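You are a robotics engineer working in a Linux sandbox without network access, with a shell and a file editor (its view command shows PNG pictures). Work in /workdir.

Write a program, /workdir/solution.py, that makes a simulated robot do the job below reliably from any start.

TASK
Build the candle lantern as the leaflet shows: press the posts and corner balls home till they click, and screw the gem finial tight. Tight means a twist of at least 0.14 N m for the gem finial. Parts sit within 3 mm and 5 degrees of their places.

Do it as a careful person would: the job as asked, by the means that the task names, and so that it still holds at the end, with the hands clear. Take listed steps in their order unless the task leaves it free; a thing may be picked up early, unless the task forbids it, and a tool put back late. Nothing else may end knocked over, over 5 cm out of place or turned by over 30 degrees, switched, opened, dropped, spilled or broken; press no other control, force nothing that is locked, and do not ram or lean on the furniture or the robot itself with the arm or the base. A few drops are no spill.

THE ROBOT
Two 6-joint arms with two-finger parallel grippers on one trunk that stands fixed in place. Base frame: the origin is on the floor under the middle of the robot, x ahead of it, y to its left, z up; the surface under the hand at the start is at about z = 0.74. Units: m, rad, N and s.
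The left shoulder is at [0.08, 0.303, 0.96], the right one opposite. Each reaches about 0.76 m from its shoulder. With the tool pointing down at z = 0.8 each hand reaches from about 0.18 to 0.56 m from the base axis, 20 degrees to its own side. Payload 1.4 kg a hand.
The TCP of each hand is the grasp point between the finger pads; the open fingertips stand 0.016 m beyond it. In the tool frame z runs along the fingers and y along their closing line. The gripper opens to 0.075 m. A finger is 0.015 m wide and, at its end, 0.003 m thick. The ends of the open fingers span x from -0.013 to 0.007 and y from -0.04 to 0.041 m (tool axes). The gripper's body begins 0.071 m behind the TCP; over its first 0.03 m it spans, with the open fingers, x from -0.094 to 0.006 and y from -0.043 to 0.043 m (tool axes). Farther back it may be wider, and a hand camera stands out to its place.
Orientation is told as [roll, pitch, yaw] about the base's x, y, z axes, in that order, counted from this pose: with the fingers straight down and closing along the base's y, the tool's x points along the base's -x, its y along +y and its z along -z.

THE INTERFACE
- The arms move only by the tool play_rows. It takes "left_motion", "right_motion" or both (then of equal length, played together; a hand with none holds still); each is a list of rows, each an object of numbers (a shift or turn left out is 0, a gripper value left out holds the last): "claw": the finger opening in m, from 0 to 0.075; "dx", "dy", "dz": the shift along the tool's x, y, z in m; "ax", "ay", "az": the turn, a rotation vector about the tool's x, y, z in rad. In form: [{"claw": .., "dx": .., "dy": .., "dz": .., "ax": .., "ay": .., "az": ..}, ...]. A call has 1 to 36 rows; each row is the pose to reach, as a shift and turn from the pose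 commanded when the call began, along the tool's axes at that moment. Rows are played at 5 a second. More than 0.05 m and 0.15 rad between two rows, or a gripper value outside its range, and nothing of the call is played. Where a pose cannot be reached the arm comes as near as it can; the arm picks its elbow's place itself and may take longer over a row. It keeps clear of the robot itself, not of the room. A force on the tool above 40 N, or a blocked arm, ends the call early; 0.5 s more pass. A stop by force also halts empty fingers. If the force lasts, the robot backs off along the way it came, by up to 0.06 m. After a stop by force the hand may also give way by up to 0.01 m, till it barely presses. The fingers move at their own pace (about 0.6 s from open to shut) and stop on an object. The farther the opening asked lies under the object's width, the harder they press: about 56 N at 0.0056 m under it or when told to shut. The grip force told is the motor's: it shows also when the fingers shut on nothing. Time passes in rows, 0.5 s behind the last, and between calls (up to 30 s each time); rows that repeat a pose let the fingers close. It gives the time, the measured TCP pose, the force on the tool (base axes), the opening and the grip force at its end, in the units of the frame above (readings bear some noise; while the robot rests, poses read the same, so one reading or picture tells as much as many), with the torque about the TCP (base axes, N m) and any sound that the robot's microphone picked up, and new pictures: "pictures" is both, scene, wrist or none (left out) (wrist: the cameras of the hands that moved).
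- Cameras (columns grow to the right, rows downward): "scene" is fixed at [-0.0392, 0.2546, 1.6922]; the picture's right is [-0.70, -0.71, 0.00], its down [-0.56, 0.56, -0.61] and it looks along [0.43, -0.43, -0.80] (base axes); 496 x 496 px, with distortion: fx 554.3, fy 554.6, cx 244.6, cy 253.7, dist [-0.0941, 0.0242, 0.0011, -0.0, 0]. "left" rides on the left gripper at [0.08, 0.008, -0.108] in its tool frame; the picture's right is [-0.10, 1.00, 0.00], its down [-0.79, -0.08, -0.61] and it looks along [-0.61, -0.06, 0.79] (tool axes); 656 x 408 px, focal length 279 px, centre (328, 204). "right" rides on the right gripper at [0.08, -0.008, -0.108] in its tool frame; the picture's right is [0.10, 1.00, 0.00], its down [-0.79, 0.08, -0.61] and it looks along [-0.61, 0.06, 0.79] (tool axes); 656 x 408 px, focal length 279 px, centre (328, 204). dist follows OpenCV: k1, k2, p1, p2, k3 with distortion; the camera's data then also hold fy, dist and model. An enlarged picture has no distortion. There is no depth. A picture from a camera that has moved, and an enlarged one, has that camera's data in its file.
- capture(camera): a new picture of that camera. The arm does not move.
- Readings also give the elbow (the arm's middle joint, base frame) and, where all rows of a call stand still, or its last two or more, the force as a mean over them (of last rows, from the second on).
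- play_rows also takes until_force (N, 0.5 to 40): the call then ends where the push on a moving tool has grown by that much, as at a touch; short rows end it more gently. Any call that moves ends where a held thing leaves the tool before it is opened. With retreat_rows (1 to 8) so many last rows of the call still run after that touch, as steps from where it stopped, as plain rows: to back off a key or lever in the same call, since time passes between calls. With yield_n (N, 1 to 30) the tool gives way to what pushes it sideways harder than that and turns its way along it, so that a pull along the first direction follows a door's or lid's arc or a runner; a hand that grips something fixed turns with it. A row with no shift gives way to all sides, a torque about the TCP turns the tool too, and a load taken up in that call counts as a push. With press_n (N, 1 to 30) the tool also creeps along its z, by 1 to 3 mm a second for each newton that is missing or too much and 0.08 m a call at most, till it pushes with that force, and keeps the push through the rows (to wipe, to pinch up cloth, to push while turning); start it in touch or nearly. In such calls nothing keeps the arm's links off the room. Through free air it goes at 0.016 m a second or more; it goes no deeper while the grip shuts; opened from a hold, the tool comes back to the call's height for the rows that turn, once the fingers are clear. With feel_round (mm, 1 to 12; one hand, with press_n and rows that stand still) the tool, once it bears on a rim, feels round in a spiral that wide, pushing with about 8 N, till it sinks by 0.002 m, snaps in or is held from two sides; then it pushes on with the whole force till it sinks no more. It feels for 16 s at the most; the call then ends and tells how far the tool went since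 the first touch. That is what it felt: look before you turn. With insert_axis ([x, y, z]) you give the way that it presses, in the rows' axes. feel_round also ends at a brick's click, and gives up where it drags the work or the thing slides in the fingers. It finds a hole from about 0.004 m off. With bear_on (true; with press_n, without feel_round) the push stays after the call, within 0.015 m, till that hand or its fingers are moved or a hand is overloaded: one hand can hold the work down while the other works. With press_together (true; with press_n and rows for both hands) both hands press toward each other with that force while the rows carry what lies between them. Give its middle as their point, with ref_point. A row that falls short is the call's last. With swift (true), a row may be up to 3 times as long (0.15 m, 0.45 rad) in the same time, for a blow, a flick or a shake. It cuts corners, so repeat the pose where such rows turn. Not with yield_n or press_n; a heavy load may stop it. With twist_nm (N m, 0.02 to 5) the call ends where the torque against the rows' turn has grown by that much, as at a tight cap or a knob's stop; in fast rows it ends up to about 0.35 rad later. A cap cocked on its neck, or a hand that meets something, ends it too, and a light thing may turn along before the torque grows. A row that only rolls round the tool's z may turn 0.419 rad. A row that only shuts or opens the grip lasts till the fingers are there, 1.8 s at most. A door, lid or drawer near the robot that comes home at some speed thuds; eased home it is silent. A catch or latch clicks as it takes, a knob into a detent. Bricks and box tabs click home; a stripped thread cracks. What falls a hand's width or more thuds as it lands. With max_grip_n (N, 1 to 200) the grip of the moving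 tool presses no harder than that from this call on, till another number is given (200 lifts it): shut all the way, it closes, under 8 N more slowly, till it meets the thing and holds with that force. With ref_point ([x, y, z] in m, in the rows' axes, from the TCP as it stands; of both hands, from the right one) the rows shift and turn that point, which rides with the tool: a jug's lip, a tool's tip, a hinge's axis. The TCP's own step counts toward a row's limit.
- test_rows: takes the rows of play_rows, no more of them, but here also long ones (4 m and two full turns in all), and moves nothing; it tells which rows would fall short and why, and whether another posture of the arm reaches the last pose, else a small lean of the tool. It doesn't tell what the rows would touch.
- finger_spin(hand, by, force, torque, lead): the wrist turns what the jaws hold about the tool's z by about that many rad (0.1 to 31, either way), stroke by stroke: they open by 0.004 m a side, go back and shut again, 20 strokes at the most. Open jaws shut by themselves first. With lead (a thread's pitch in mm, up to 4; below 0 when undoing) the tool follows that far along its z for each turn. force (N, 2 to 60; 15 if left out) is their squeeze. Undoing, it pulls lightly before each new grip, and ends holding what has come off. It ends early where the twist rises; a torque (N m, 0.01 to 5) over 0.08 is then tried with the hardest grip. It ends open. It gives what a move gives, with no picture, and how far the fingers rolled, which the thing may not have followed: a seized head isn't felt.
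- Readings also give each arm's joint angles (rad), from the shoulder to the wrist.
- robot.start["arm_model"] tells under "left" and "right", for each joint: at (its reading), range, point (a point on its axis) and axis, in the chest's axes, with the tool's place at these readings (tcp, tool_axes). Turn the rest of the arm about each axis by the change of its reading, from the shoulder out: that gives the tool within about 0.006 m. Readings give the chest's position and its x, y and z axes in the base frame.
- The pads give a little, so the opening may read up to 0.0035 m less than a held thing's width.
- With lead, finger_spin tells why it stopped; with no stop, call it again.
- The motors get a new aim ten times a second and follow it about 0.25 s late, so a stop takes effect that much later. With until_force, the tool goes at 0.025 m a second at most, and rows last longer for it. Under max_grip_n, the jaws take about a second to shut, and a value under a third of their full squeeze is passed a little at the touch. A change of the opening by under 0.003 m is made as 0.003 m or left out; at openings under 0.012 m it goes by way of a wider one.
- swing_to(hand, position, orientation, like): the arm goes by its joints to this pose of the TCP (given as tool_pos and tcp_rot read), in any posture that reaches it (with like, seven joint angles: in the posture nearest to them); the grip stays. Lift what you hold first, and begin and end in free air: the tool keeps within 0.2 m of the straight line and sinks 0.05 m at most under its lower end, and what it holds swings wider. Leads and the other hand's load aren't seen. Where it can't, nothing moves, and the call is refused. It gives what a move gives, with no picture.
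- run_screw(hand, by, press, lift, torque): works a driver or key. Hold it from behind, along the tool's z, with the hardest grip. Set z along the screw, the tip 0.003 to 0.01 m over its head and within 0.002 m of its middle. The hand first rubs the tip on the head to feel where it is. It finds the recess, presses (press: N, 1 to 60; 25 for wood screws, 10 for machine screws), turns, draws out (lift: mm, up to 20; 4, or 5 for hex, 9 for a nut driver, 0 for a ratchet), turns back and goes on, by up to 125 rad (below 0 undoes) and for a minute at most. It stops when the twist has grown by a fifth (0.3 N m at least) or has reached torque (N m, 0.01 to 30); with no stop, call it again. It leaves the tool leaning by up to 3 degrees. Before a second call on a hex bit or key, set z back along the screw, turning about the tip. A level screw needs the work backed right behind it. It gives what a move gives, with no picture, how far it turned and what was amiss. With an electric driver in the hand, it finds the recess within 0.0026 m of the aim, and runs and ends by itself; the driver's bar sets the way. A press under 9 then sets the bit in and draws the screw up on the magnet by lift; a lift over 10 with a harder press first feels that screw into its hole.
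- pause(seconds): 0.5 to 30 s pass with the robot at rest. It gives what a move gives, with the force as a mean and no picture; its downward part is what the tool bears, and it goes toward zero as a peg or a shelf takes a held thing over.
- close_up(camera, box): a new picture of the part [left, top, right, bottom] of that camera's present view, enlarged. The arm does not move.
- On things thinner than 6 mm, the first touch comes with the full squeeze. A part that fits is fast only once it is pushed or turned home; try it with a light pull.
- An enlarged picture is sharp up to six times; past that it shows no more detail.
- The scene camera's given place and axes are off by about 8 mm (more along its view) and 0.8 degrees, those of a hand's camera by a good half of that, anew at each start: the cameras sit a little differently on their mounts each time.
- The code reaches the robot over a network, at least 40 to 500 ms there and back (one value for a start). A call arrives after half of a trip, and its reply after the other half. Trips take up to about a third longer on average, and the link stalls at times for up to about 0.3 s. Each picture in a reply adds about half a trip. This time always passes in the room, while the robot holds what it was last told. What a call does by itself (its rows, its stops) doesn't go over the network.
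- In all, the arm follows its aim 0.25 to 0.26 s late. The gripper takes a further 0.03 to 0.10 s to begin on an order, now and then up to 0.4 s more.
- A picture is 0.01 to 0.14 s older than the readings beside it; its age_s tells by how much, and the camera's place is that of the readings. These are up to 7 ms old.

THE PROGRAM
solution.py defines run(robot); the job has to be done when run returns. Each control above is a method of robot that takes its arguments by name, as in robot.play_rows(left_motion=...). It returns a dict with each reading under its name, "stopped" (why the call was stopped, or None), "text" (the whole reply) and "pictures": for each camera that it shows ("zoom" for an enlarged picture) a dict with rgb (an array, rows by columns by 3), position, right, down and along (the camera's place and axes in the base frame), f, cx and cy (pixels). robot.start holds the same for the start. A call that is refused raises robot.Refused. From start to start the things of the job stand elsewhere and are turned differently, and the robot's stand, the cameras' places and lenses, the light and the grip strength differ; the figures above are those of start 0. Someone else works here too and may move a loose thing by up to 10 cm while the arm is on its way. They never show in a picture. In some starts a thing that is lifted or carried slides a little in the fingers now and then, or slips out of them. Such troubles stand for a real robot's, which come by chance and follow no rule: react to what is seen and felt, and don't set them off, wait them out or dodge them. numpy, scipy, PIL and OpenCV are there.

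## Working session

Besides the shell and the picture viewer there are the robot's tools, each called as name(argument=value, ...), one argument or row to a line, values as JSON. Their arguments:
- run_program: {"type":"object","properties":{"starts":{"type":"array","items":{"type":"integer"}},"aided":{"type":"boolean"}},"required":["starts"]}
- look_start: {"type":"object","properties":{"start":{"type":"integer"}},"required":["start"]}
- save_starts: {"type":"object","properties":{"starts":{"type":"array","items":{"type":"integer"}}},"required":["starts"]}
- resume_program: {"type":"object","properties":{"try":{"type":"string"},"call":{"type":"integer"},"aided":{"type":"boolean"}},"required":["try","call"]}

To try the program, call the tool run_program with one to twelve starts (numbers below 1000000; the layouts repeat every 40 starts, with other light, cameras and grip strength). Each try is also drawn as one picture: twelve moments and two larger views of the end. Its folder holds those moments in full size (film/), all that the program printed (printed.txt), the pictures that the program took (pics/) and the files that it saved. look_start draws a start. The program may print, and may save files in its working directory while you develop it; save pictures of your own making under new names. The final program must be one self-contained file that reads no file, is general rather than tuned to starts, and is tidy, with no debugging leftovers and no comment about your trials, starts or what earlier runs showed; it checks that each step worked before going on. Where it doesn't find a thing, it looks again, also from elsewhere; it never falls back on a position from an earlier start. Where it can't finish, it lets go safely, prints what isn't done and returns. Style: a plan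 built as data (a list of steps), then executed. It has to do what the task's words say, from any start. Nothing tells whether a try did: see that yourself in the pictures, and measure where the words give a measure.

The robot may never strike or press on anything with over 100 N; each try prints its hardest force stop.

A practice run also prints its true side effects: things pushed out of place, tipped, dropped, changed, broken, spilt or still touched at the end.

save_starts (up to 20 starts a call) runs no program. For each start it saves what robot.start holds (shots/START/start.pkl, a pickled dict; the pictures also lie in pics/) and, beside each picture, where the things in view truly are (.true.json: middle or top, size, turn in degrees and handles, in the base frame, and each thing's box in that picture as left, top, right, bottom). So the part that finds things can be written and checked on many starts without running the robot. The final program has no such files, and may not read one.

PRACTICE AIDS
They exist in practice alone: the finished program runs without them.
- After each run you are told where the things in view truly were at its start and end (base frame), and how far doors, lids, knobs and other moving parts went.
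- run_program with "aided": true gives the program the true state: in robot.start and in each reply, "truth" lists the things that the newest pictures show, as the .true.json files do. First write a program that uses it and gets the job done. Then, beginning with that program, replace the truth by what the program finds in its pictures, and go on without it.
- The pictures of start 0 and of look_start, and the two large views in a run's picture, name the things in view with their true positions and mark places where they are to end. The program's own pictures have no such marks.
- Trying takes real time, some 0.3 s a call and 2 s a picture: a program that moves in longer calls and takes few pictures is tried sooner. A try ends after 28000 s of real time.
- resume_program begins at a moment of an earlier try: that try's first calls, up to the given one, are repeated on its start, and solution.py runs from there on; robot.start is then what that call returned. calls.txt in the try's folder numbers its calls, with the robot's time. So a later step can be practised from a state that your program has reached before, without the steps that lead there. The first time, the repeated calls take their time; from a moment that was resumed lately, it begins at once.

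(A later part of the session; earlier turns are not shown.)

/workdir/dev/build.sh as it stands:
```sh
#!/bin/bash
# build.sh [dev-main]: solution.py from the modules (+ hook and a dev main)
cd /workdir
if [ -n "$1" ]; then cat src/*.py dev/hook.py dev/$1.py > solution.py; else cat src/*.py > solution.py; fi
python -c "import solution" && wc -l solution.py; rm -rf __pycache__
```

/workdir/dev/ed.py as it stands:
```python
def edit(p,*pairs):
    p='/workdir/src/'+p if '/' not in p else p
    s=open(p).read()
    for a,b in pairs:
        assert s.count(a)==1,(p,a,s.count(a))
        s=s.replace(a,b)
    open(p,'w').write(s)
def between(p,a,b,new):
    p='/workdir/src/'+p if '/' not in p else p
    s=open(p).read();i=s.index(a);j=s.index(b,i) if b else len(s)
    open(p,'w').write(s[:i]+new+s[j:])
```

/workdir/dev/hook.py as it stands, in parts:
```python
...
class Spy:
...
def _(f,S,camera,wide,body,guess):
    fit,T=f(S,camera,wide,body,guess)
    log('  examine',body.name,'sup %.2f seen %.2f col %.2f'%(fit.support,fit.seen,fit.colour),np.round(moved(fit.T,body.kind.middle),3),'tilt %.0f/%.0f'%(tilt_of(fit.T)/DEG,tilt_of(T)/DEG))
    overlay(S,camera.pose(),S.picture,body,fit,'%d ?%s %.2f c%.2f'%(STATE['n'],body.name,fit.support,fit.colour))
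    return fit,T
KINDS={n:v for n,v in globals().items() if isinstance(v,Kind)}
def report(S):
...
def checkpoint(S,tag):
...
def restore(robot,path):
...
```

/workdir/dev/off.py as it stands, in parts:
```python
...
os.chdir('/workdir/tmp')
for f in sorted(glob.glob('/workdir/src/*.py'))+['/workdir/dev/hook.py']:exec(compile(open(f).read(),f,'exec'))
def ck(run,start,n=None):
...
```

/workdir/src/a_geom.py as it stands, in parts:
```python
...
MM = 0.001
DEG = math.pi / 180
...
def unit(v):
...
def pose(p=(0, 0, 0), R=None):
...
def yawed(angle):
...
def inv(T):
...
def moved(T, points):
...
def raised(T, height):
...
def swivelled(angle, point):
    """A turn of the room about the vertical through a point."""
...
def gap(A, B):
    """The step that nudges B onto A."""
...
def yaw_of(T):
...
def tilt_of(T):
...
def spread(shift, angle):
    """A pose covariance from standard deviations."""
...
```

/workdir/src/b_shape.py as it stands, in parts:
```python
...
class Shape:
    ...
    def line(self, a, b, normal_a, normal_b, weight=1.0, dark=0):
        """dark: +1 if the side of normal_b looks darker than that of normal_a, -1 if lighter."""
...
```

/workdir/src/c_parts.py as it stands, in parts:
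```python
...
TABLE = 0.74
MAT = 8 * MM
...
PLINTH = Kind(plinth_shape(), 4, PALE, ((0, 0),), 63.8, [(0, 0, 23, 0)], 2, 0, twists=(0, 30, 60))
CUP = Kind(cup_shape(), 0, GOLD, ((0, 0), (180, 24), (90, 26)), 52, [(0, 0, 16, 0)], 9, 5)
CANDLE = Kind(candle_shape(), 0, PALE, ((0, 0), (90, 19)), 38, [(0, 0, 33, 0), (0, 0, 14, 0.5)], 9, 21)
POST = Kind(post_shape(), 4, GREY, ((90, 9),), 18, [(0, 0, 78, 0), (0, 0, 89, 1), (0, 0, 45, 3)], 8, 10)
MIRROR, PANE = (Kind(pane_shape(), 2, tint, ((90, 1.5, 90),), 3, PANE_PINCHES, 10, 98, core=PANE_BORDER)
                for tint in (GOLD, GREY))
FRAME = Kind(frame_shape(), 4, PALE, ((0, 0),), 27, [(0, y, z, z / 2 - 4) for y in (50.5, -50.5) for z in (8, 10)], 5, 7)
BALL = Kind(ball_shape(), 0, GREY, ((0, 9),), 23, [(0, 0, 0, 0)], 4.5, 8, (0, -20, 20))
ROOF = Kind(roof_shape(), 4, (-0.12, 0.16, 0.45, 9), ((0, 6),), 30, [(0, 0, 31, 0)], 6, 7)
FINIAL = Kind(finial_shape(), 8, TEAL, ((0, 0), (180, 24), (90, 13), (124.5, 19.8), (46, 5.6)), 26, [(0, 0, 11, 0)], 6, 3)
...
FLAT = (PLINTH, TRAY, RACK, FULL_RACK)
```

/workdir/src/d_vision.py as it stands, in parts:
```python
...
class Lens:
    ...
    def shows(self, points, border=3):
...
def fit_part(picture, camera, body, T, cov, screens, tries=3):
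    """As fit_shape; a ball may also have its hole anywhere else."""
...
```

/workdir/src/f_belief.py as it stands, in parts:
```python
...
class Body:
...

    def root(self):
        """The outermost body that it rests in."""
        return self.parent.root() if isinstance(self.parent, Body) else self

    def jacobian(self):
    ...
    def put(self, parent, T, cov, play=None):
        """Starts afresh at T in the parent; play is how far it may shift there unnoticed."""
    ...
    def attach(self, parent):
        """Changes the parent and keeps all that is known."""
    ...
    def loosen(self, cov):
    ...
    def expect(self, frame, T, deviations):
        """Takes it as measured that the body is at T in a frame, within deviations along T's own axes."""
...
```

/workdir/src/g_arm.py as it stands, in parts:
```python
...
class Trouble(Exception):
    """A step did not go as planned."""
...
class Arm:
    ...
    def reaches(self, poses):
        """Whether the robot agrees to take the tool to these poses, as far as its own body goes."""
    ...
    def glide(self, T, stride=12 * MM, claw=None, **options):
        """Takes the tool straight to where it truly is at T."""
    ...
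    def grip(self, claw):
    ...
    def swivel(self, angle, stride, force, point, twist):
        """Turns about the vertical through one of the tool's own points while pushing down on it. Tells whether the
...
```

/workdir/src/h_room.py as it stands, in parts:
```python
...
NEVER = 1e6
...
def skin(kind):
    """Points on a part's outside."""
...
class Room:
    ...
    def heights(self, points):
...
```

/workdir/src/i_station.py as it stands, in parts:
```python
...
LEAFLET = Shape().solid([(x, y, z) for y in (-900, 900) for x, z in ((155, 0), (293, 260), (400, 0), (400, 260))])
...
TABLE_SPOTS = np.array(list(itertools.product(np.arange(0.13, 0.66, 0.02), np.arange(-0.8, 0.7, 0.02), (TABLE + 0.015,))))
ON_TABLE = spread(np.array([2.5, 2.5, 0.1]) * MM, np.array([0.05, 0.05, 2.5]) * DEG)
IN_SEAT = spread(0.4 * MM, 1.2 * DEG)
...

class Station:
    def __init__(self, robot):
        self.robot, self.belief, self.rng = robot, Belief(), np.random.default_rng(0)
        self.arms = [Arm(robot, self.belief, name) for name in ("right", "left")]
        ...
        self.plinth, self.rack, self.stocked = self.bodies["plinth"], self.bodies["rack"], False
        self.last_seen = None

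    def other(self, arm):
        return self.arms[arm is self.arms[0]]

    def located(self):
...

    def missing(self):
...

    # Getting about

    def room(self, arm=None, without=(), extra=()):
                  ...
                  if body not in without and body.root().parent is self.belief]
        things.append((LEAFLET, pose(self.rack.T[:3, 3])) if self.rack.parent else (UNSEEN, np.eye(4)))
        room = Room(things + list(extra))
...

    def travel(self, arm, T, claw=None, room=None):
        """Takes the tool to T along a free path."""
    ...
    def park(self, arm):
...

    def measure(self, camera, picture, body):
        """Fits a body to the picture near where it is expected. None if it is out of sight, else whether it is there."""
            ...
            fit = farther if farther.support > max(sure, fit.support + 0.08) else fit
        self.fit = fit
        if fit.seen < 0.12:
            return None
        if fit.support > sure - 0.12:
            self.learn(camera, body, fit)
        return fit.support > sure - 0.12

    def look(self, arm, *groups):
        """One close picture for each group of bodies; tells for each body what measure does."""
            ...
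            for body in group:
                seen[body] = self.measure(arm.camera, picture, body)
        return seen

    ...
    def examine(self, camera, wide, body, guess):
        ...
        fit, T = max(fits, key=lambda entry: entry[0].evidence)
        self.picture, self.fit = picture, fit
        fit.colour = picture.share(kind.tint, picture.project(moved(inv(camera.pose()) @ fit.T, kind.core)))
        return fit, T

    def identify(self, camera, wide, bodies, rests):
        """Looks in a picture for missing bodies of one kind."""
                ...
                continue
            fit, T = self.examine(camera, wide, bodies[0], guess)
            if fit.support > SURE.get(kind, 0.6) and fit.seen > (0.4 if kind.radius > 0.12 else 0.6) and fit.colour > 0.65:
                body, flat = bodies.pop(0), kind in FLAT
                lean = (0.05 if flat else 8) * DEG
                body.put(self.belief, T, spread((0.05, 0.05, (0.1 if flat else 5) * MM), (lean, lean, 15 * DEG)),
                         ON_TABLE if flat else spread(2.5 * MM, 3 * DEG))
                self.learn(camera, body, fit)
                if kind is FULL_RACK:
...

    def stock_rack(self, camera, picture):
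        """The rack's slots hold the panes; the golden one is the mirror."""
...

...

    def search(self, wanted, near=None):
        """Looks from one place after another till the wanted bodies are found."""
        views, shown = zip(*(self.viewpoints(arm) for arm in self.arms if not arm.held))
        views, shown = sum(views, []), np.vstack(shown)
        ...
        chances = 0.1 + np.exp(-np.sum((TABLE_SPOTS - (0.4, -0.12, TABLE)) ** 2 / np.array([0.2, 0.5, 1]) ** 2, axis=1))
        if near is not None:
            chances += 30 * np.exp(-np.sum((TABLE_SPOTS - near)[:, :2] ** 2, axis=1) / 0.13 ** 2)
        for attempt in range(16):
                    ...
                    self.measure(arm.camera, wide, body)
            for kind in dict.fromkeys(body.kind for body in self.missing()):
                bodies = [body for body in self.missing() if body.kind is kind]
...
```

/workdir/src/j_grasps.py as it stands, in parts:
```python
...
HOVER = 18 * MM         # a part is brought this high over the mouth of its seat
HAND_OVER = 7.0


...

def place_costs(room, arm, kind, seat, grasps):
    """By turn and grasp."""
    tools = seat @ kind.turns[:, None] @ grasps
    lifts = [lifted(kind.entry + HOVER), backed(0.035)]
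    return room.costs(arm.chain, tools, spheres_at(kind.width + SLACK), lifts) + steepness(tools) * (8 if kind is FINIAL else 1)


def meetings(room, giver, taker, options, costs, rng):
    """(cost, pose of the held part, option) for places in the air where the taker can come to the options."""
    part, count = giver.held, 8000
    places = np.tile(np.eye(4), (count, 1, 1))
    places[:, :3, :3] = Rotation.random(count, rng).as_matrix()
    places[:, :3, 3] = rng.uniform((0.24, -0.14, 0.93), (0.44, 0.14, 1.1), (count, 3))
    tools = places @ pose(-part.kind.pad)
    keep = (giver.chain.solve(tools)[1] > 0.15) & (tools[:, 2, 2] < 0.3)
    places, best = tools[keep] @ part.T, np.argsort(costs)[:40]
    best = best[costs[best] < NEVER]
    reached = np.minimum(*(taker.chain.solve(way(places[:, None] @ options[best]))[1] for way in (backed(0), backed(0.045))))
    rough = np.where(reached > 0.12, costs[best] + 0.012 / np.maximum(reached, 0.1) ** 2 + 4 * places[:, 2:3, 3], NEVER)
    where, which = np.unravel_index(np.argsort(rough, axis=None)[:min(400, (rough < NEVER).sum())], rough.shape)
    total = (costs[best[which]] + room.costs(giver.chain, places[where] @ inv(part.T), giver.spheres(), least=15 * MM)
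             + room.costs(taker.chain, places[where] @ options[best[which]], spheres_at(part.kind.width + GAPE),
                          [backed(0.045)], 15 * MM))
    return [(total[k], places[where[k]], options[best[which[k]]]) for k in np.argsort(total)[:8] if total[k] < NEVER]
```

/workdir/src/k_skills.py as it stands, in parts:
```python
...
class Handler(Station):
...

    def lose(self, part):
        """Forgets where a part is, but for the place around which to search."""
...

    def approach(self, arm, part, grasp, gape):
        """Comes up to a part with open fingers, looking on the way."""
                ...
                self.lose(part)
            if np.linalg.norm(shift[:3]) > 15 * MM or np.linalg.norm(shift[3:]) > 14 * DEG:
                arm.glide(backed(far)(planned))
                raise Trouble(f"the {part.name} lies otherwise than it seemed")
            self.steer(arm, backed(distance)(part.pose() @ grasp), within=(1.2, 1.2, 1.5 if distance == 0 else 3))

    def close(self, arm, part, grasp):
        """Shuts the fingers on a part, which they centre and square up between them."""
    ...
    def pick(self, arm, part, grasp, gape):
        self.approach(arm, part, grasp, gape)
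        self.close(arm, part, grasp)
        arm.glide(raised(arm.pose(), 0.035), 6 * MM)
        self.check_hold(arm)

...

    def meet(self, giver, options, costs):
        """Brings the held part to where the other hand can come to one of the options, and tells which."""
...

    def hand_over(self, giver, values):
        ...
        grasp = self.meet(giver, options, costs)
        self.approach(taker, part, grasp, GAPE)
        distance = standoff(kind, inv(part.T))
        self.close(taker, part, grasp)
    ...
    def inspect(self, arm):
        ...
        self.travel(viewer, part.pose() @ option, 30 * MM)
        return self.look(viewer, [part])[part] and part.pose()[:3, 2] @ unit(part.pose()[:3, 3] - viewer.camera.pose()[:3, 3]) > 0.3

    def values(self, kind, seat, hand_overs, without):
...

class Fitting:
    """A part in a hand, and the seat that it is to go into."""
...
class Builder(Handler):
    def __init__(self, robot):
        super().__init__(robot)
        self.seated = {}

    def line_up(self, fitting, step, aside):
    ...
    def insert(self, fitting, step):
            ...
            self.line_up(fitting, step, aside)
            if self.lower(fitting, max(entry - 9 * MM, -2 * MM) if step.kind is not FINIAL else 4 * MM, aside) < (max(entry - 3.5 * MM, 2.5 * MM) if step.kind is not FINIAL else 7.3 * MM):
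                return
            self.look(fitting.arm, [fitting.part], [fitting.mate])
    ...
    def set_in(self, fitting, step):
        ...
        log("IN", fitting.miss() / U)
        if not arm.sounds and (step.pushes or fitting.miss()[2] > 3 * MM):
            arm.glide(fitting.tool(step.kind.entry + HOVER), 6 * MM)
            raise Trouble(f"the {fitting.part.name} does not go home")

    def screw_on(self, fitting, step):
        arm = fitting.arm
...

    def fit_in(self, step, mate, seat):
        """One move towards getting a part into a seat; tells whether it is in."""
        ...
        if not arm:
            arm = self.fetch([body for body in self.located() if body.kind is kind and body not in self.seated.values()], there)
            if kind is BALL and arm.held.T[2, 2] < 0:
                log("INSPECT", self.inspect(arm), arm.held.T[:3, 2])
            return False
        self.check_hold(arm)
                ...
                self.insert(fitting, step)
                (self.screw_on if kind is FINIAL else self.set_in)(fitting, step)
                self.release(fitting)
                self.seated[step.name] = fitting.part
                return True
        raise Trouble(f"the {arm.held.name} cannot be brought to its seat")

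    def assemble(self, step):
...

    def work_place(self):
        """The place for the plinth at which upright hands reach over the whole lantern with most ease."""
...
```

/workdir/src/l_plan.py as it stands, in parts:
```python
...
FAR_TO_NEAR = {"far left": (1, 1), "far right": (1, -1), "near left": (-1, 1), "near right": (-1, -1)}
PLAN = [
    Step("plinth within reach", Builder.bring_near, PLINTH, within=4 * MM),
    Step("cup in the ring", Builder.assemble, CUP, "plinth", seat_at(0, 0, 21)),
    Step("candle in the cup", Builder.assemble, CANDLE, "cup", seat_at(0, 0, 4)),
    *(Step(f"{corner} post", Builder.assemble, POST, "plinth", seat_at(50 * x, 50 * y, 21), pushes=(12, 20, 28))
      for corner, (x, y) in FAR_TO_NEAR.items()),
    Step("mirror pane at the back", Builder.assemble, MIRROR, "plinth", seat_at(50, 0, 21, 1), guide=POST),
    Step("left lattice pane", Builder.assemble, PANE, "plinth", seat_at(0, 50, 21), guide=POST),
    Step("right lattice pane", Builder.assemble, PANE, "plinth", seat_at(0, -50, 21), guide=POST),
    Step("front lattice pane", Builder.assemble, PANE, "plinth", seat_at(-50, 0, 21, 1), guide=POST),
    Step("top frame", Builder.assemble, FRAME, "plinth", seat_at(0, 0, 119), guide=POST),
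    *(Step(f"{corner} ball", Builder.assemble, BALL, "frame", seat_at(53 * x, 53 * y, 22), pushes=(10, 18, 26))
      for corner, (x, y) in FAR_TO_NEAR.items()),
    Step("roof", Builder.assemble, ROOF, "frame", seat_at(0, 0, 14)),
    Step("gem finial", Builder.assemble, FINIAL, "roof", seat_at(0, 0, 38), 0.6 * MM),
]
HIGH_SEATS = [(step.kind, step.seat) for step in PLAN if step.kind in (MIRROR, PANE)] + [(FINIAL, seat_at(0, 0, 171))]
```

View /workdir/tmp/a.png

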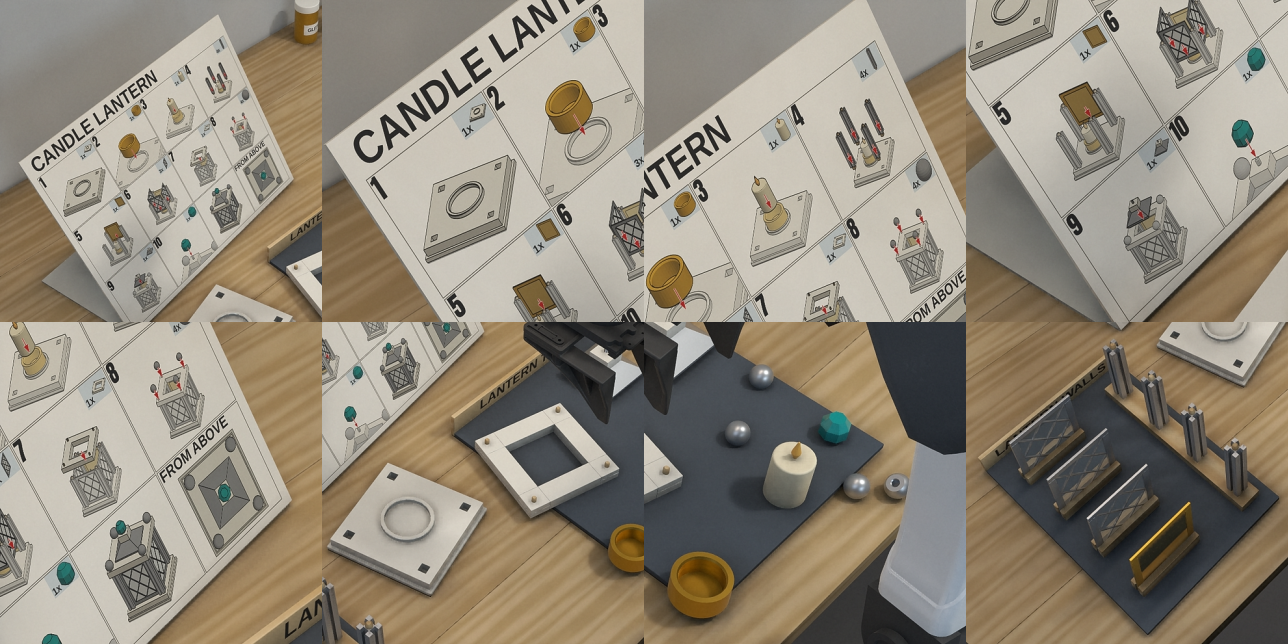

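```bash
cd /workdir; cat > tmp/x.py <<'E'
exec(open('/workdir/dev/ed.py').read())
between('j_grasps.py','def place_costs','def meetings','''def place_costs(room, arm, kind, seat, grasps):
    """By turn and grasp; the finial must also be turned a little at once, to take the thread."""
    tools = seat @ kind.turns[:, None] @ grasps
    lifts = [lifted(kind.entry + HOVER), backed(0.035)]
    if kind is FINIAL:
        lifts.append(lambda T: swivelled(-FIRST_TURN, seat[:3, 3]) @ T)
    return room.costs(arm.chain, tools, spheres_at(kind.width + SLACK), lifts) + steepness(tools)


def strokes(room, arm, part):
    """(cost, arm, grasp, angle) for the grasps from which a part can be turned clockwise, and how far."""
    kind, notch = part.kind, 15 * DEG
    grasps = np.array([yawed(-k * notch) for k in range(24)])[:, None] @ kind.grasps
    tools = part.pose() @ grasps
    costs = room.costs(arm.chain, tools, spheres_at(kind.width + GAPE), [backed(0.04)]) + steepness(tools) + awkwardness(kind)
    found = []
    for first, grasp in itertools.product(range(0, 24, 24 // kind.spins), range(len(kind.grasps))):
        way = np.roll(costs[:, grasp], -first)[:17]
        for count in range(2, np.argmax(np.r_[way, NEVER] >= NEVER)):
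            found.append((way[:count + 1].mean() - 0.4 * count, arm, grasps[first, grasp], count * notch))
    return found


''')
edit('j_grasps.py',('HAND_OVER = 7.0\n','HAND_OVER = 7.0         # what passing a part to the other hand costs\nFIRST_TURN = 40 * DEG\n'))
edit('i_station.py',
('''        self.last_seen = None

''','''        self.lost = {}      # for a body that is no longer seen, the parent that it had

'''),
('''        things.append((LEAFLET''','''        things += [(body.shape, T) for body, T in self.ghosts()]
        things.append((LEAFLET'''),
('''    # Getting about
''','''    def ghosts(self):
        """Bodies that were lost from sight where they stood, and their poses there."""
        for body in self.bodies.values():
            root, T = body, body.T
            while isinstance(root.parent, Body):
                root, T = root.parent, root.parent.T @ T
            if root in self.lost and self.lost[root] not in self.arms and not root.parent:
                yield body, self.lost[root].pose() @ T

    def lose(self, body):
        """Gives up where a body is; it will be searched for around there."""
        if body.parent in self.arms:
            body.attach(self.belief)
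            self.lost[body] = next(arm for arm in self.arms if arm.held is body)
            self.lost[body].held = None
        else:
            self.lost[body] = body.parent
        body.parent = None
        raise Trouble(f"the {body.name} is not where it should be")

    # Getting about
'''),
('''        self.fit = fit
        if fit.seen < 0.12''','''        self.fit = fit  #dev
        if fit.seen < 0.12'''),
('''        self.picture, self.fit = picture, fit
''','''        self.picture, self.fit = picture, fit  #dev
'''),
('''                body, flat = bodies.pop(0), kind in FLAT
''','''                body, flat = bodies.pop(0), kind in FLAT
                if self.lost.pop(body, None) and kind is PLINTH:
                    same = min(kind.turns, key=lambda quarter: abs(yaw_of(inv(body.T) @ T @ quarter)))
                    T, fit = T @ same, fit_part(picture, camera.pose(), body, fit.T @ same, IN_SEAT, ())
'''),
('''            fit, T = self.examine(camera, wide, bodies[0], guess)
''','''            fit, T, picture = self.examine(camera, wide, bodies[0], guess)
'''),
('''        return fit, T

''','''        return fit, T, picture

'''),
('''    def stock_rack(''','''    def look_again(self, arm, body):
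        """A body that seemed gone may be found at its old place from another side."""
        body.parent = self.lost[body]
        middle = moved(inv(arm.camera.pose()) @ body.pose(), body.kind.middle)
        if arm.camera.lens.shows(middle, 40) and self.look(arm, [body], strict=True)[body]:
            del self.lost[body]
        else:
            body.parent = None

    def stock_rack('''),
('''    def measure(self, camera, picture, body):''','''    def measure(self, camera, picture, body, strict=False):'''),
('''        if fit.seen < 0.12:
            return None
        if fit.support > sure - 0.12:
            self.learn(camera, body, fit)
        return fit.support > sure - 0.12
''','''        if fit.seen < (0.4 if strict else 0.12):
            return None
        there = fit.support > sure - (0 if strict else 0.12)
        if there:
            self.learn(camera, body, fit)
        return there
'''),
('def look(self, arm, *groups):','def look(self, arm, *groups, strict=False):'),
('self.measure(arm.camera, picture, body)\n        return seen','self.measure(arm.camera, picture, body, strict)\n        return seen'),
('''    def search(self, wanted, near=None):''','''    def search(self, wanted):'''),
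('''        if near is not None:
            chances''','''        for body in [body for body in wanted if body in self.lost]:
            near = moved(body.T if self.lost[body] in self.arms else self.lost[body].pose() @ body.T, body.kind.middle)
            chances'''),
('''            for kind in dict.fromkeys''','''            for body in [body for body, parent in self.lost.items() if parent not in self.arms]:
                self.look_again(arm, body)
            for kind in dict.fromkeys'''),
)
between('k_skills.py','    def lose(self','    def approach','')
edit('k_skills.py',
('''            if np.linalg.norm(shift[:3]) > 15 * MM or np.linalg.norm(shift[3:]) > 14 * DEG:
''','''            if part.kind is BALL and np.linalg.norm(shift[3:]) > 5 * DEG:
                grasp = inv(part.pose()) @ pose(part.pose()[:3, 3], planned[:3, :3]) @ pose(-BALL.pad)
                shift = gap(part.pose() @ grasp, planned)
            if np.linalg.norm(shift[:3]) > 15 * MM or np.linalg.norm(shift[3:]) > 14 * DEG:
'''),
('''within=(1.2, 1.2, 1.5 if distance == 0 else 3))
''','''within=(1.2, 1.2, 1.5 if distance == 0 else 3))
        return grasp
'''),
('''        self.approach(arm, part, grasp, gape)
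        self.close(arm, part, grasp)
''','''        self.close(arm, part, self.approach(arm, part, grasp, gape))
'''),
('''        self.approach(taker, part, grasp, GAPE)
''','''        grasp = self.approach(taker, part, grasp, GAPE)
'''),
('''    def meet(self''','''    def put_down(self, arm):
        """Lays the held part on a free, level spot, as it can rest if the hand allows, else as it is held."""
        part, kind, room, options = arm.held, arm.held.kind, self.room(arm), []
        spots = TABLE_SPOTS[(np.linalg.norm((TABLE_SPOTS - arm.chain.base)[:, :2], axis=1) < 0.42) & (TABLE_SPOTS[:, 0] > 0.25)]
        for penalty, attitude in [(0, rest) for rest in kind.rests[:1]] + [(20, part.pose())]:
            for yaw in np.arange(12) * 30 * DEG:
                T = pose(R=(yawed(yaw) @ attitude)[:3, :3]) @ pose(-kind.middle)
                points = moved(T, skin(kind))
                ground = room.heights(spots[:, None] + points)
                level = (ground[..., 5].max(1) - ground[..., 0].min(1) < MM) & (ground[:, 0, 0] < TABLE + MAT + MM)
                places = np.array([pose(np.r_[spot[:2], z - points[:, 2].min()]) @ T
                                   for spot, z in zip(spots[level], ground[level, 0, 0])]).reshape(-1, 4, 4)
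                tools = places @ inv(part.T)
                costs = room.costs(arm.chain, tools, spheres_at(kind.width + SLACK), [lifted(0.04)]) + steepness(tools)
                options += zip(costs + penalty + 5 * np.linalg.norm(places[:, :3, 3] - part.pose()[:3, 3], axis=1), places)
        for cost, place in sorted(options, key=lambda option: option[0])[:20]:
            tool = place @ inv(part.T)
            if cost < NEVER and arm.reaches([raised(tool, 0.03), tool]):
                self.travel(arm, raised(tool, 0.03))
                arm.glide(raised(tool, -2 * MM), 5 * MM, touching=True)
                self.let_go(arm)
                part.put(self.belief, place, spread(3 * MM, 4 * DEG), spread(2.5 * MM, 3 * DEG))
                return self.look(arm, [part])[part] or self.lose(part)
        raise Trouble(f"there is no place to put the {part.name} down")

    def meet(self'''),
('''        self.seated = {}
''','''        self.seated, self.target, self.bearing = {}, None, 4.0
'''),
('''            if self.lower(fitting, max(entry - 9 * MM, -2 * MM) if step.kind is not FINIAL else 4 * MM, aside) < (max(entry - 3.5 * MM, 2.5 * MM) if step.kind is not FINIAL else 7.3 * MM):
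''','''            if self.lower(fitting, max(entry - 9 * MM, -2 * MM), aside) < max(entry - 3.5 * MM, entry / 2):
'''),
('''                (self.screw_on if kind is FINIAL else self.set_in)(fitting, step)
                self.release(fitting)
                self.seated[step.name] = fitting.part
                return True
        raise Trouble(f"the {arm.held.name} cannot be brought to its seat")
''','''                self.set_in(fitting, step)
                self.release(fitting, bool(step.pushes))
                self.seated[step.name] = fitting.part
                return True
        name = arm.held.name
        self.put_down(arm)
        raise Trouble(f"the {name} cannot be brought to its seat")
'''),
('''            arm = self.fetch([body for body in self.located() if body.kind is kind and body not in self.seated.values()], there)
            if kind is BALL and arm.held.T[2, 2] < 0:
                log("INSPECT", self.inspect(arm), arm.held.T[:3, 2])
''','''            loose = [body for body in self.located() if body.kind is kind and body not in self.seated.values()]
            arm = self.fetch([body for body in loose if body.parent is mate is not self.belief] or loose, there)
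            if kind is BALL and arm.held.T[2, 2] < 0:
                self.inspect(arm)
                log("INSPECT", arm.held.T[:3, 2])
'''),
('''        return self.look(viewer, [part])[part] and part.pose()[:3, 2] @ unit(part.pose()[:3, 3] - viewer.camera.pose()[:3, 3]) > 0.3
''','''        self.look(viewer, [part])
'''),
('''        if not arm.sounds and (step.pushes or fitting.miss()[2] > 3 * MM):
            arm.glide(fitting.tool(step.kind.entry + HOVER), 6 * MM)
            raise Trouble(f"the {fitting.part.name} does not go home")
''','''        if not arm.sounds and (step.pushes or fitting.miss()[2] > 2.8 * MM):
            arm.glide(fitting.tool(step.kind.entry + HOVER), 6 * MM)
            raise Trouble(f"the {fitting.part.name} does not go home")
        if step.kind is FINIAL:
            arm.swivel(-FIRST_TURN, 0.1, self.bearing, fitting.point(), TWIST)
            fitting.seat = fitting.seat @ yawed(fitting.miss()[5])
'''),
('''    def work_place(self):''','''    def tighten(self, step):
        """One stroke on the finial; tells whether it is down on the roof and tight."""
        finial, roof, choices = self.bodies["finial"], self.bodies[step.mate], []
        if finial.parent is not roof:
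            self.seated = {name: part for name, part in self.seated.items() if part is not finial}
            self.fit_in(step, roof, raised(step.seat, THREAD))
            return False
        for arm in self.arms:
            choices += strokes(self.room(without=[finial]), arm, finial)
        for _, arm, grasp, angle in sorted(choices, key=lambda choice: choice[0])[:240:6]:
            self.park(self.other(arm))
            if arm.reaches([finial.pose() @ yawed(-part) @ grasp for part in np.linspace(0, angle, 8)]):
                self.close(arm, finial, self.approach(arm, finial, grasp, GAPE))
                fitting = Fitting(arm, roof, step.seat)
                tight = self.turn_down(fitting, angle)
                fitting.seat = raised(step.seat, np.clip(fitting.miss()[2], 0, THREAD)) @ yawed(fitting.miss()[5])
                self.release(fitting, True)
                return tight
        raise Trouble("no hand can turn the finial")

    def turn_down(self, fitting, angle):
        """Turns the held finial. Near the end it goes in short pieces, and bears harder if the lantern goes along.
        It is tight when it is down and meets the twist as soon as it is turned."""
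        arm, roof = fitting.arm, fitting.mate
        while angle > 20 * DEG:
            free = (fitting.miss()[2] - 0.9 * MM) / PITCH * 2 * math.pi
            piece, before = min(angle, max(free, 45 * DEG)), roof.pose()
            met, turned = arm.swivel(-piece, 0.12 if free > piece / 2 else 0.06, self.bearing, fitting.point(), TWIST)
            self.plinth.loosen(spread(0, (0, 0, 4 * DEG)))
            self.look(arm, [fitting.part], [roof])
            log("TURNED", met, turned / DEG, fitting.miss() / U, "roof %.1f" % (gap(roof.pose(), before)[5] / DEG), arm.sounds)
            angle += turned
            if met and abs(turned) < 15 * DEG:
                return fitting.miss()[2] < 1.2 * MM
            if gap(roof.pose(), before)[5] < -6 * DEG:
                self.bearing = min(self.bearing + 6, 22)
        return False

    def work_place(self):'''),
('''class Fitting:''','''THREAD, PITCH = 6 * MM, 1 * MM      # of the stud that takes the finial
TWIST = 0.17                        # N m; tight is 0.14


class Fitting:'''),
)
between('k_skills.py','    def screw_on','    def fit_in','''    def release(self, fitting, fast):
        """Lets the part go and looks whether it sits in its seat, unless it is fast there."""
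        arm, part, mate = fitting.arm, fitting.part, fitting.mate
        self.let_go(arm)
        if mate is self.belief:
            part.put(mate, fitting.seat, 2 * ON_TABLE, ON_TABLE)
            return self.look(arm, [part])[part] or self.lose(part)
        part.put(mate, fitting.seat, IN_SEAT if fast else spread(1.2 * MM, 1.5 * DEG), IN_SEAT)
        mate.root().loosen(0.1 * ON_TABLE)
        seen = self.look(arm, [mate], [part])[part]
        log("SEATED", seen, fitting.miss() / U)
        if seen is False and not fast:
            self.lose(part)
        if not fast and (np.linalg.norm(fitting.miss()[:3]) > 4.5 * MM or tilt_of(inv(fitting.seat) @ part.T) > 7 * DEG):
            raise Trouble(f"the {part.name} does not sit in its seat")
        part.expect(mate, fitting.seat, [0.5 * MM] * 3 + [DEG, DEG, 1 if part.kind is FINIAL else DEG])

''')
between('l_plan.py','PLAN = [',None,'''PLAN = [
    Step("plinth within reach", Builder.bring_near, PLINTH, within=4 * MM),
    Step("cup in the ring", Builder.assemble, CUP, "plinth", seat_at(0, 0, 20)),
    Step("candle in the cup", Builder.assemble, CANDLE, "cup", seat_at(0, 0, 4)),
    *(Step(f"{corner} post", Builder.assemble, POST, "plinth", seat_at(50 * x, 50 * y, 20), pushes=(18, 26, 32))
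      for corner, (x, y) in FAR_TO_NEAR.items()),
    Step("mirror pane at the back", Builder.assemble, MIRROR, "plinth", seat_at(50, 0, 20, 1), guide=POST),
    Step("left lattice pane", Builder.assemble, PANE, "plinth", seat_at(0, 50, 20), guide=POST),
    Step("right lattice pane", Builder.assemble, PANE, "plinth", seat_at(0, -50, 20), guide=POST),
    Step("front lattice pane", Builder.assemble, PANE, "plinth", seat_at(-50, 0, 20, 1), guide=POST),
    Step("top frame", Builder.assemble, FRAME, "plinth", seat_at(0, 0, 120), guide=POST),
    *(Step(f"{corner} ball", Builder.assemble, BALL, "frame", seat_at(53 * x, 53 * y, 22.3), pushes=(12, 20, 28))
      for corner, (x, y) in FAR_TO_NEAR.items()),
    Step("roof", Builder.assemble, ROOF, "frame", seat_at(0, 0, 14.3)),
    Step("gem finial on its stud", Builder.assemble, FINIAL, "roof", raised(seat_at(0, 0, 37.5), THREAD), 0.7 * MM),
    Step("gem finial screwed tight", Builder.tighten, FINIAL, "roof", seat_at(0, 0, 37.5), 0.7 * MM),
]
HIGH_SEATS = [(step.kind, step.seat) for step in PLAN if step.kind in (MIRROR, PANE)] + [(FINIAL, seat_at(0, 0, 178))]
MOVES, SETBACKS = 70, 12    # the most that one step may take


def carry_out(builder, step):
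    """Works on a step until it reports that it is done; after a setback it looks again and goes on from there."""
    setbacks = []
    for _ in range(MOVES):
        try:
            builder.search(builder.missing())
            if step.skill(builder, step):
                return
        except (Trouble, builder.robot.Refused) as trouble:
            log("TROUBLE", step.name, ":", trouble)
            setbacks.append(str(trouble))
            if len(setbacks) == SETBACKS:
                break
    raise Trouble(setbacks[-1] if setbacks else "it does not come to an end")


def withdraw(builder):
    """Puts down what the hands hold and takes them away from the work."""
    for arm in builder.arms * 2:
        try:
            if arm.held:
                builder.put_down(arm)
            builder.park(arm)
        except (Trouble, builder.robot.Refused) as trouble:
            print(f"While clearing the {arm.name} hand: {trouble}.")


def run(robot):
    builder = Builder(robot)
    left = list(PLAN)
    try:
        while left:
            carry_out(builder, left[0])
            left.pop(0)
    except Trouble as trouble:
        print(f"Stopped at '{left[0].name}': {trouble}.")
    withdraw(builder)
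    print("Not done: " + "; ".join(step.name for step in left) + "." if left else "The lantern is built.")
''')
edit('i_station.py',('''        self.lost = {}      # for a body that is no longer seen, the parent that it had
''','''        self.lost = {}      # for a body that is no longer seen, the parent that it had
        for arm in self.arms:
            arm.grip(14 * MM)
            self.look(arm, [arm])
'''),
('''        views, shown = zip(*(self.viewpoints''','''        if not wanted:
            return
        views, shown = zip(*(self.viewpoints'''))
edit('/workdir/dev/hook.py',("fit,T=f(S,camera,wide,body,guess)","fit,T,pic=f(S,camera,wide,body,guess)"),("    return fit,T\n","    return fit,T,pic\n"))
E
python tmp/x.py; cat > dev/m2.py <<'E'
RESUME=None;UPTO=99
def FIX(S):pass
def run(robot):
    spy=Spy(robot);S=None;troubles=[]
    global log
    log0=log
    def log(*a):
        log0(*a)
        if a[0]=='TROUBLE':troubles.append('%d %s'%(STATE['n'],str(a[3])[:48].replace('the ','')))
    try:
        if RESUME:
            S=restore(spy,RESUME if isinstance(RESUME,str) else RESUME(robot));FIX(S)
        else:
            S=Builder(spy);S.done=0
        STATE['S']=S
        while S.done<min(UPTO,len(PLAN)):
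            step=PLAN[S.done];checkpoint(S,step.name)
            carry_out(S,step);S.done+=1
        checkpoint(S,'end')
    except Trouble as e:print('STOP',step.name,e)
    except Exception:log(traceback.format_exc());print(traceback.format_exc()[-500:])
    try:report(S);withdraw(S)
    except Exception:log(traceback.format_exc());print(traceback.format_exc()[-300:])
    print('calls',STATE['n'],'done',S.done,'; '.join(troubles)[:400])
E
dev/build.sh m2
```

```text
2198 solution.py
```

```bash
cd /workdir; cat > tmp/x.py <<'E'
exec(open('/workdir/dev/ed.py').read())
between('i_station.py','    def ghosts(self','    # Getting about','''    def lose(self, body):
        """Gives up where a body is; it will be searched for around there."""
        ghosts = [(thing.shape, thing.pose()) for thing in self.located() if body in thing.line()]
        middle, parent, body.parent = moved(body.pose(), body.kind.middle), body.parent, None
        if parent in self.arms:
            parent.held, parent, ghosts = None, None, []
        self.lost[body] = Trace(parent, middle, ghosts)
        raise Trouble(f"the {body.name} is not where it should be")

''')
edit('i_station.py',
("        things += [(body.shape, T) for body, T in self.ghosts()]\n","        things += [ghost for trace in self.lost.values() for ghost in trace.ghosts]\n"),
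("        self.lost = {}      # for a body that is no longer seen, the parent that it had\n","        self.lost = {}\n"),
("\n\nclass Station:","\n# What is left of a body that is no longer seen: where it was, and what may still stand there.\nTrace = collections.namedtuple(\"Trace\", \"parent middle ghosts\")\n\n\nclass Station:"),
('''        body.parent = self.lost[body]
        middle = moved(inv(arm.camera.pose()) @ body.pose(), body.kind.middle)
        if arm.camera.lens.shows(middle, 40) and self.look(arm, [body], strict=True)[body]:
''','''        body.parent, middle, _ = self.lost[body]
        if (body in self.located() and arm.camera.lens.shows(moved(inv(arm.camera.pose()), middle), 40)
                and self.look(arm, [body], strict=True)[body]):
'''),
('''        for body in [body for body in wanted if body in self.lost]:
            near = moved(body.T if self.lost[body] in self.arms else self.lost[body].pose() @ body.T, body.kind.middle)
            chances += 30 * np.exp(-np.sum((TABLE_SPOTS - near)''','''        for trace in self.lost.values():
            chances += 30 * np.exp(-np.sum((TABLE_SPOTS - trace.middle)'''),
('''            for body in [body for body, parent in self.lost.items() if parent not in self.arms]:
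''','''            for body in list(self.lost):
'''))
edit('f_belief.py',('''    def root(self):
        """The outermost body that it rests in."""
        return self.parent.root() if isinstance(self.parent, Body) else self
''','''    def line(self):
        """The body and all those that it rests in."""
        return [self] + (self.parent.line() if isinstance(self.parent, Body) else [])

    def root(self):
        return self.line()[-1]
'''))
E
python tmp/x.py; dev/build.sh m2
```

```text
2192 solution.py
```

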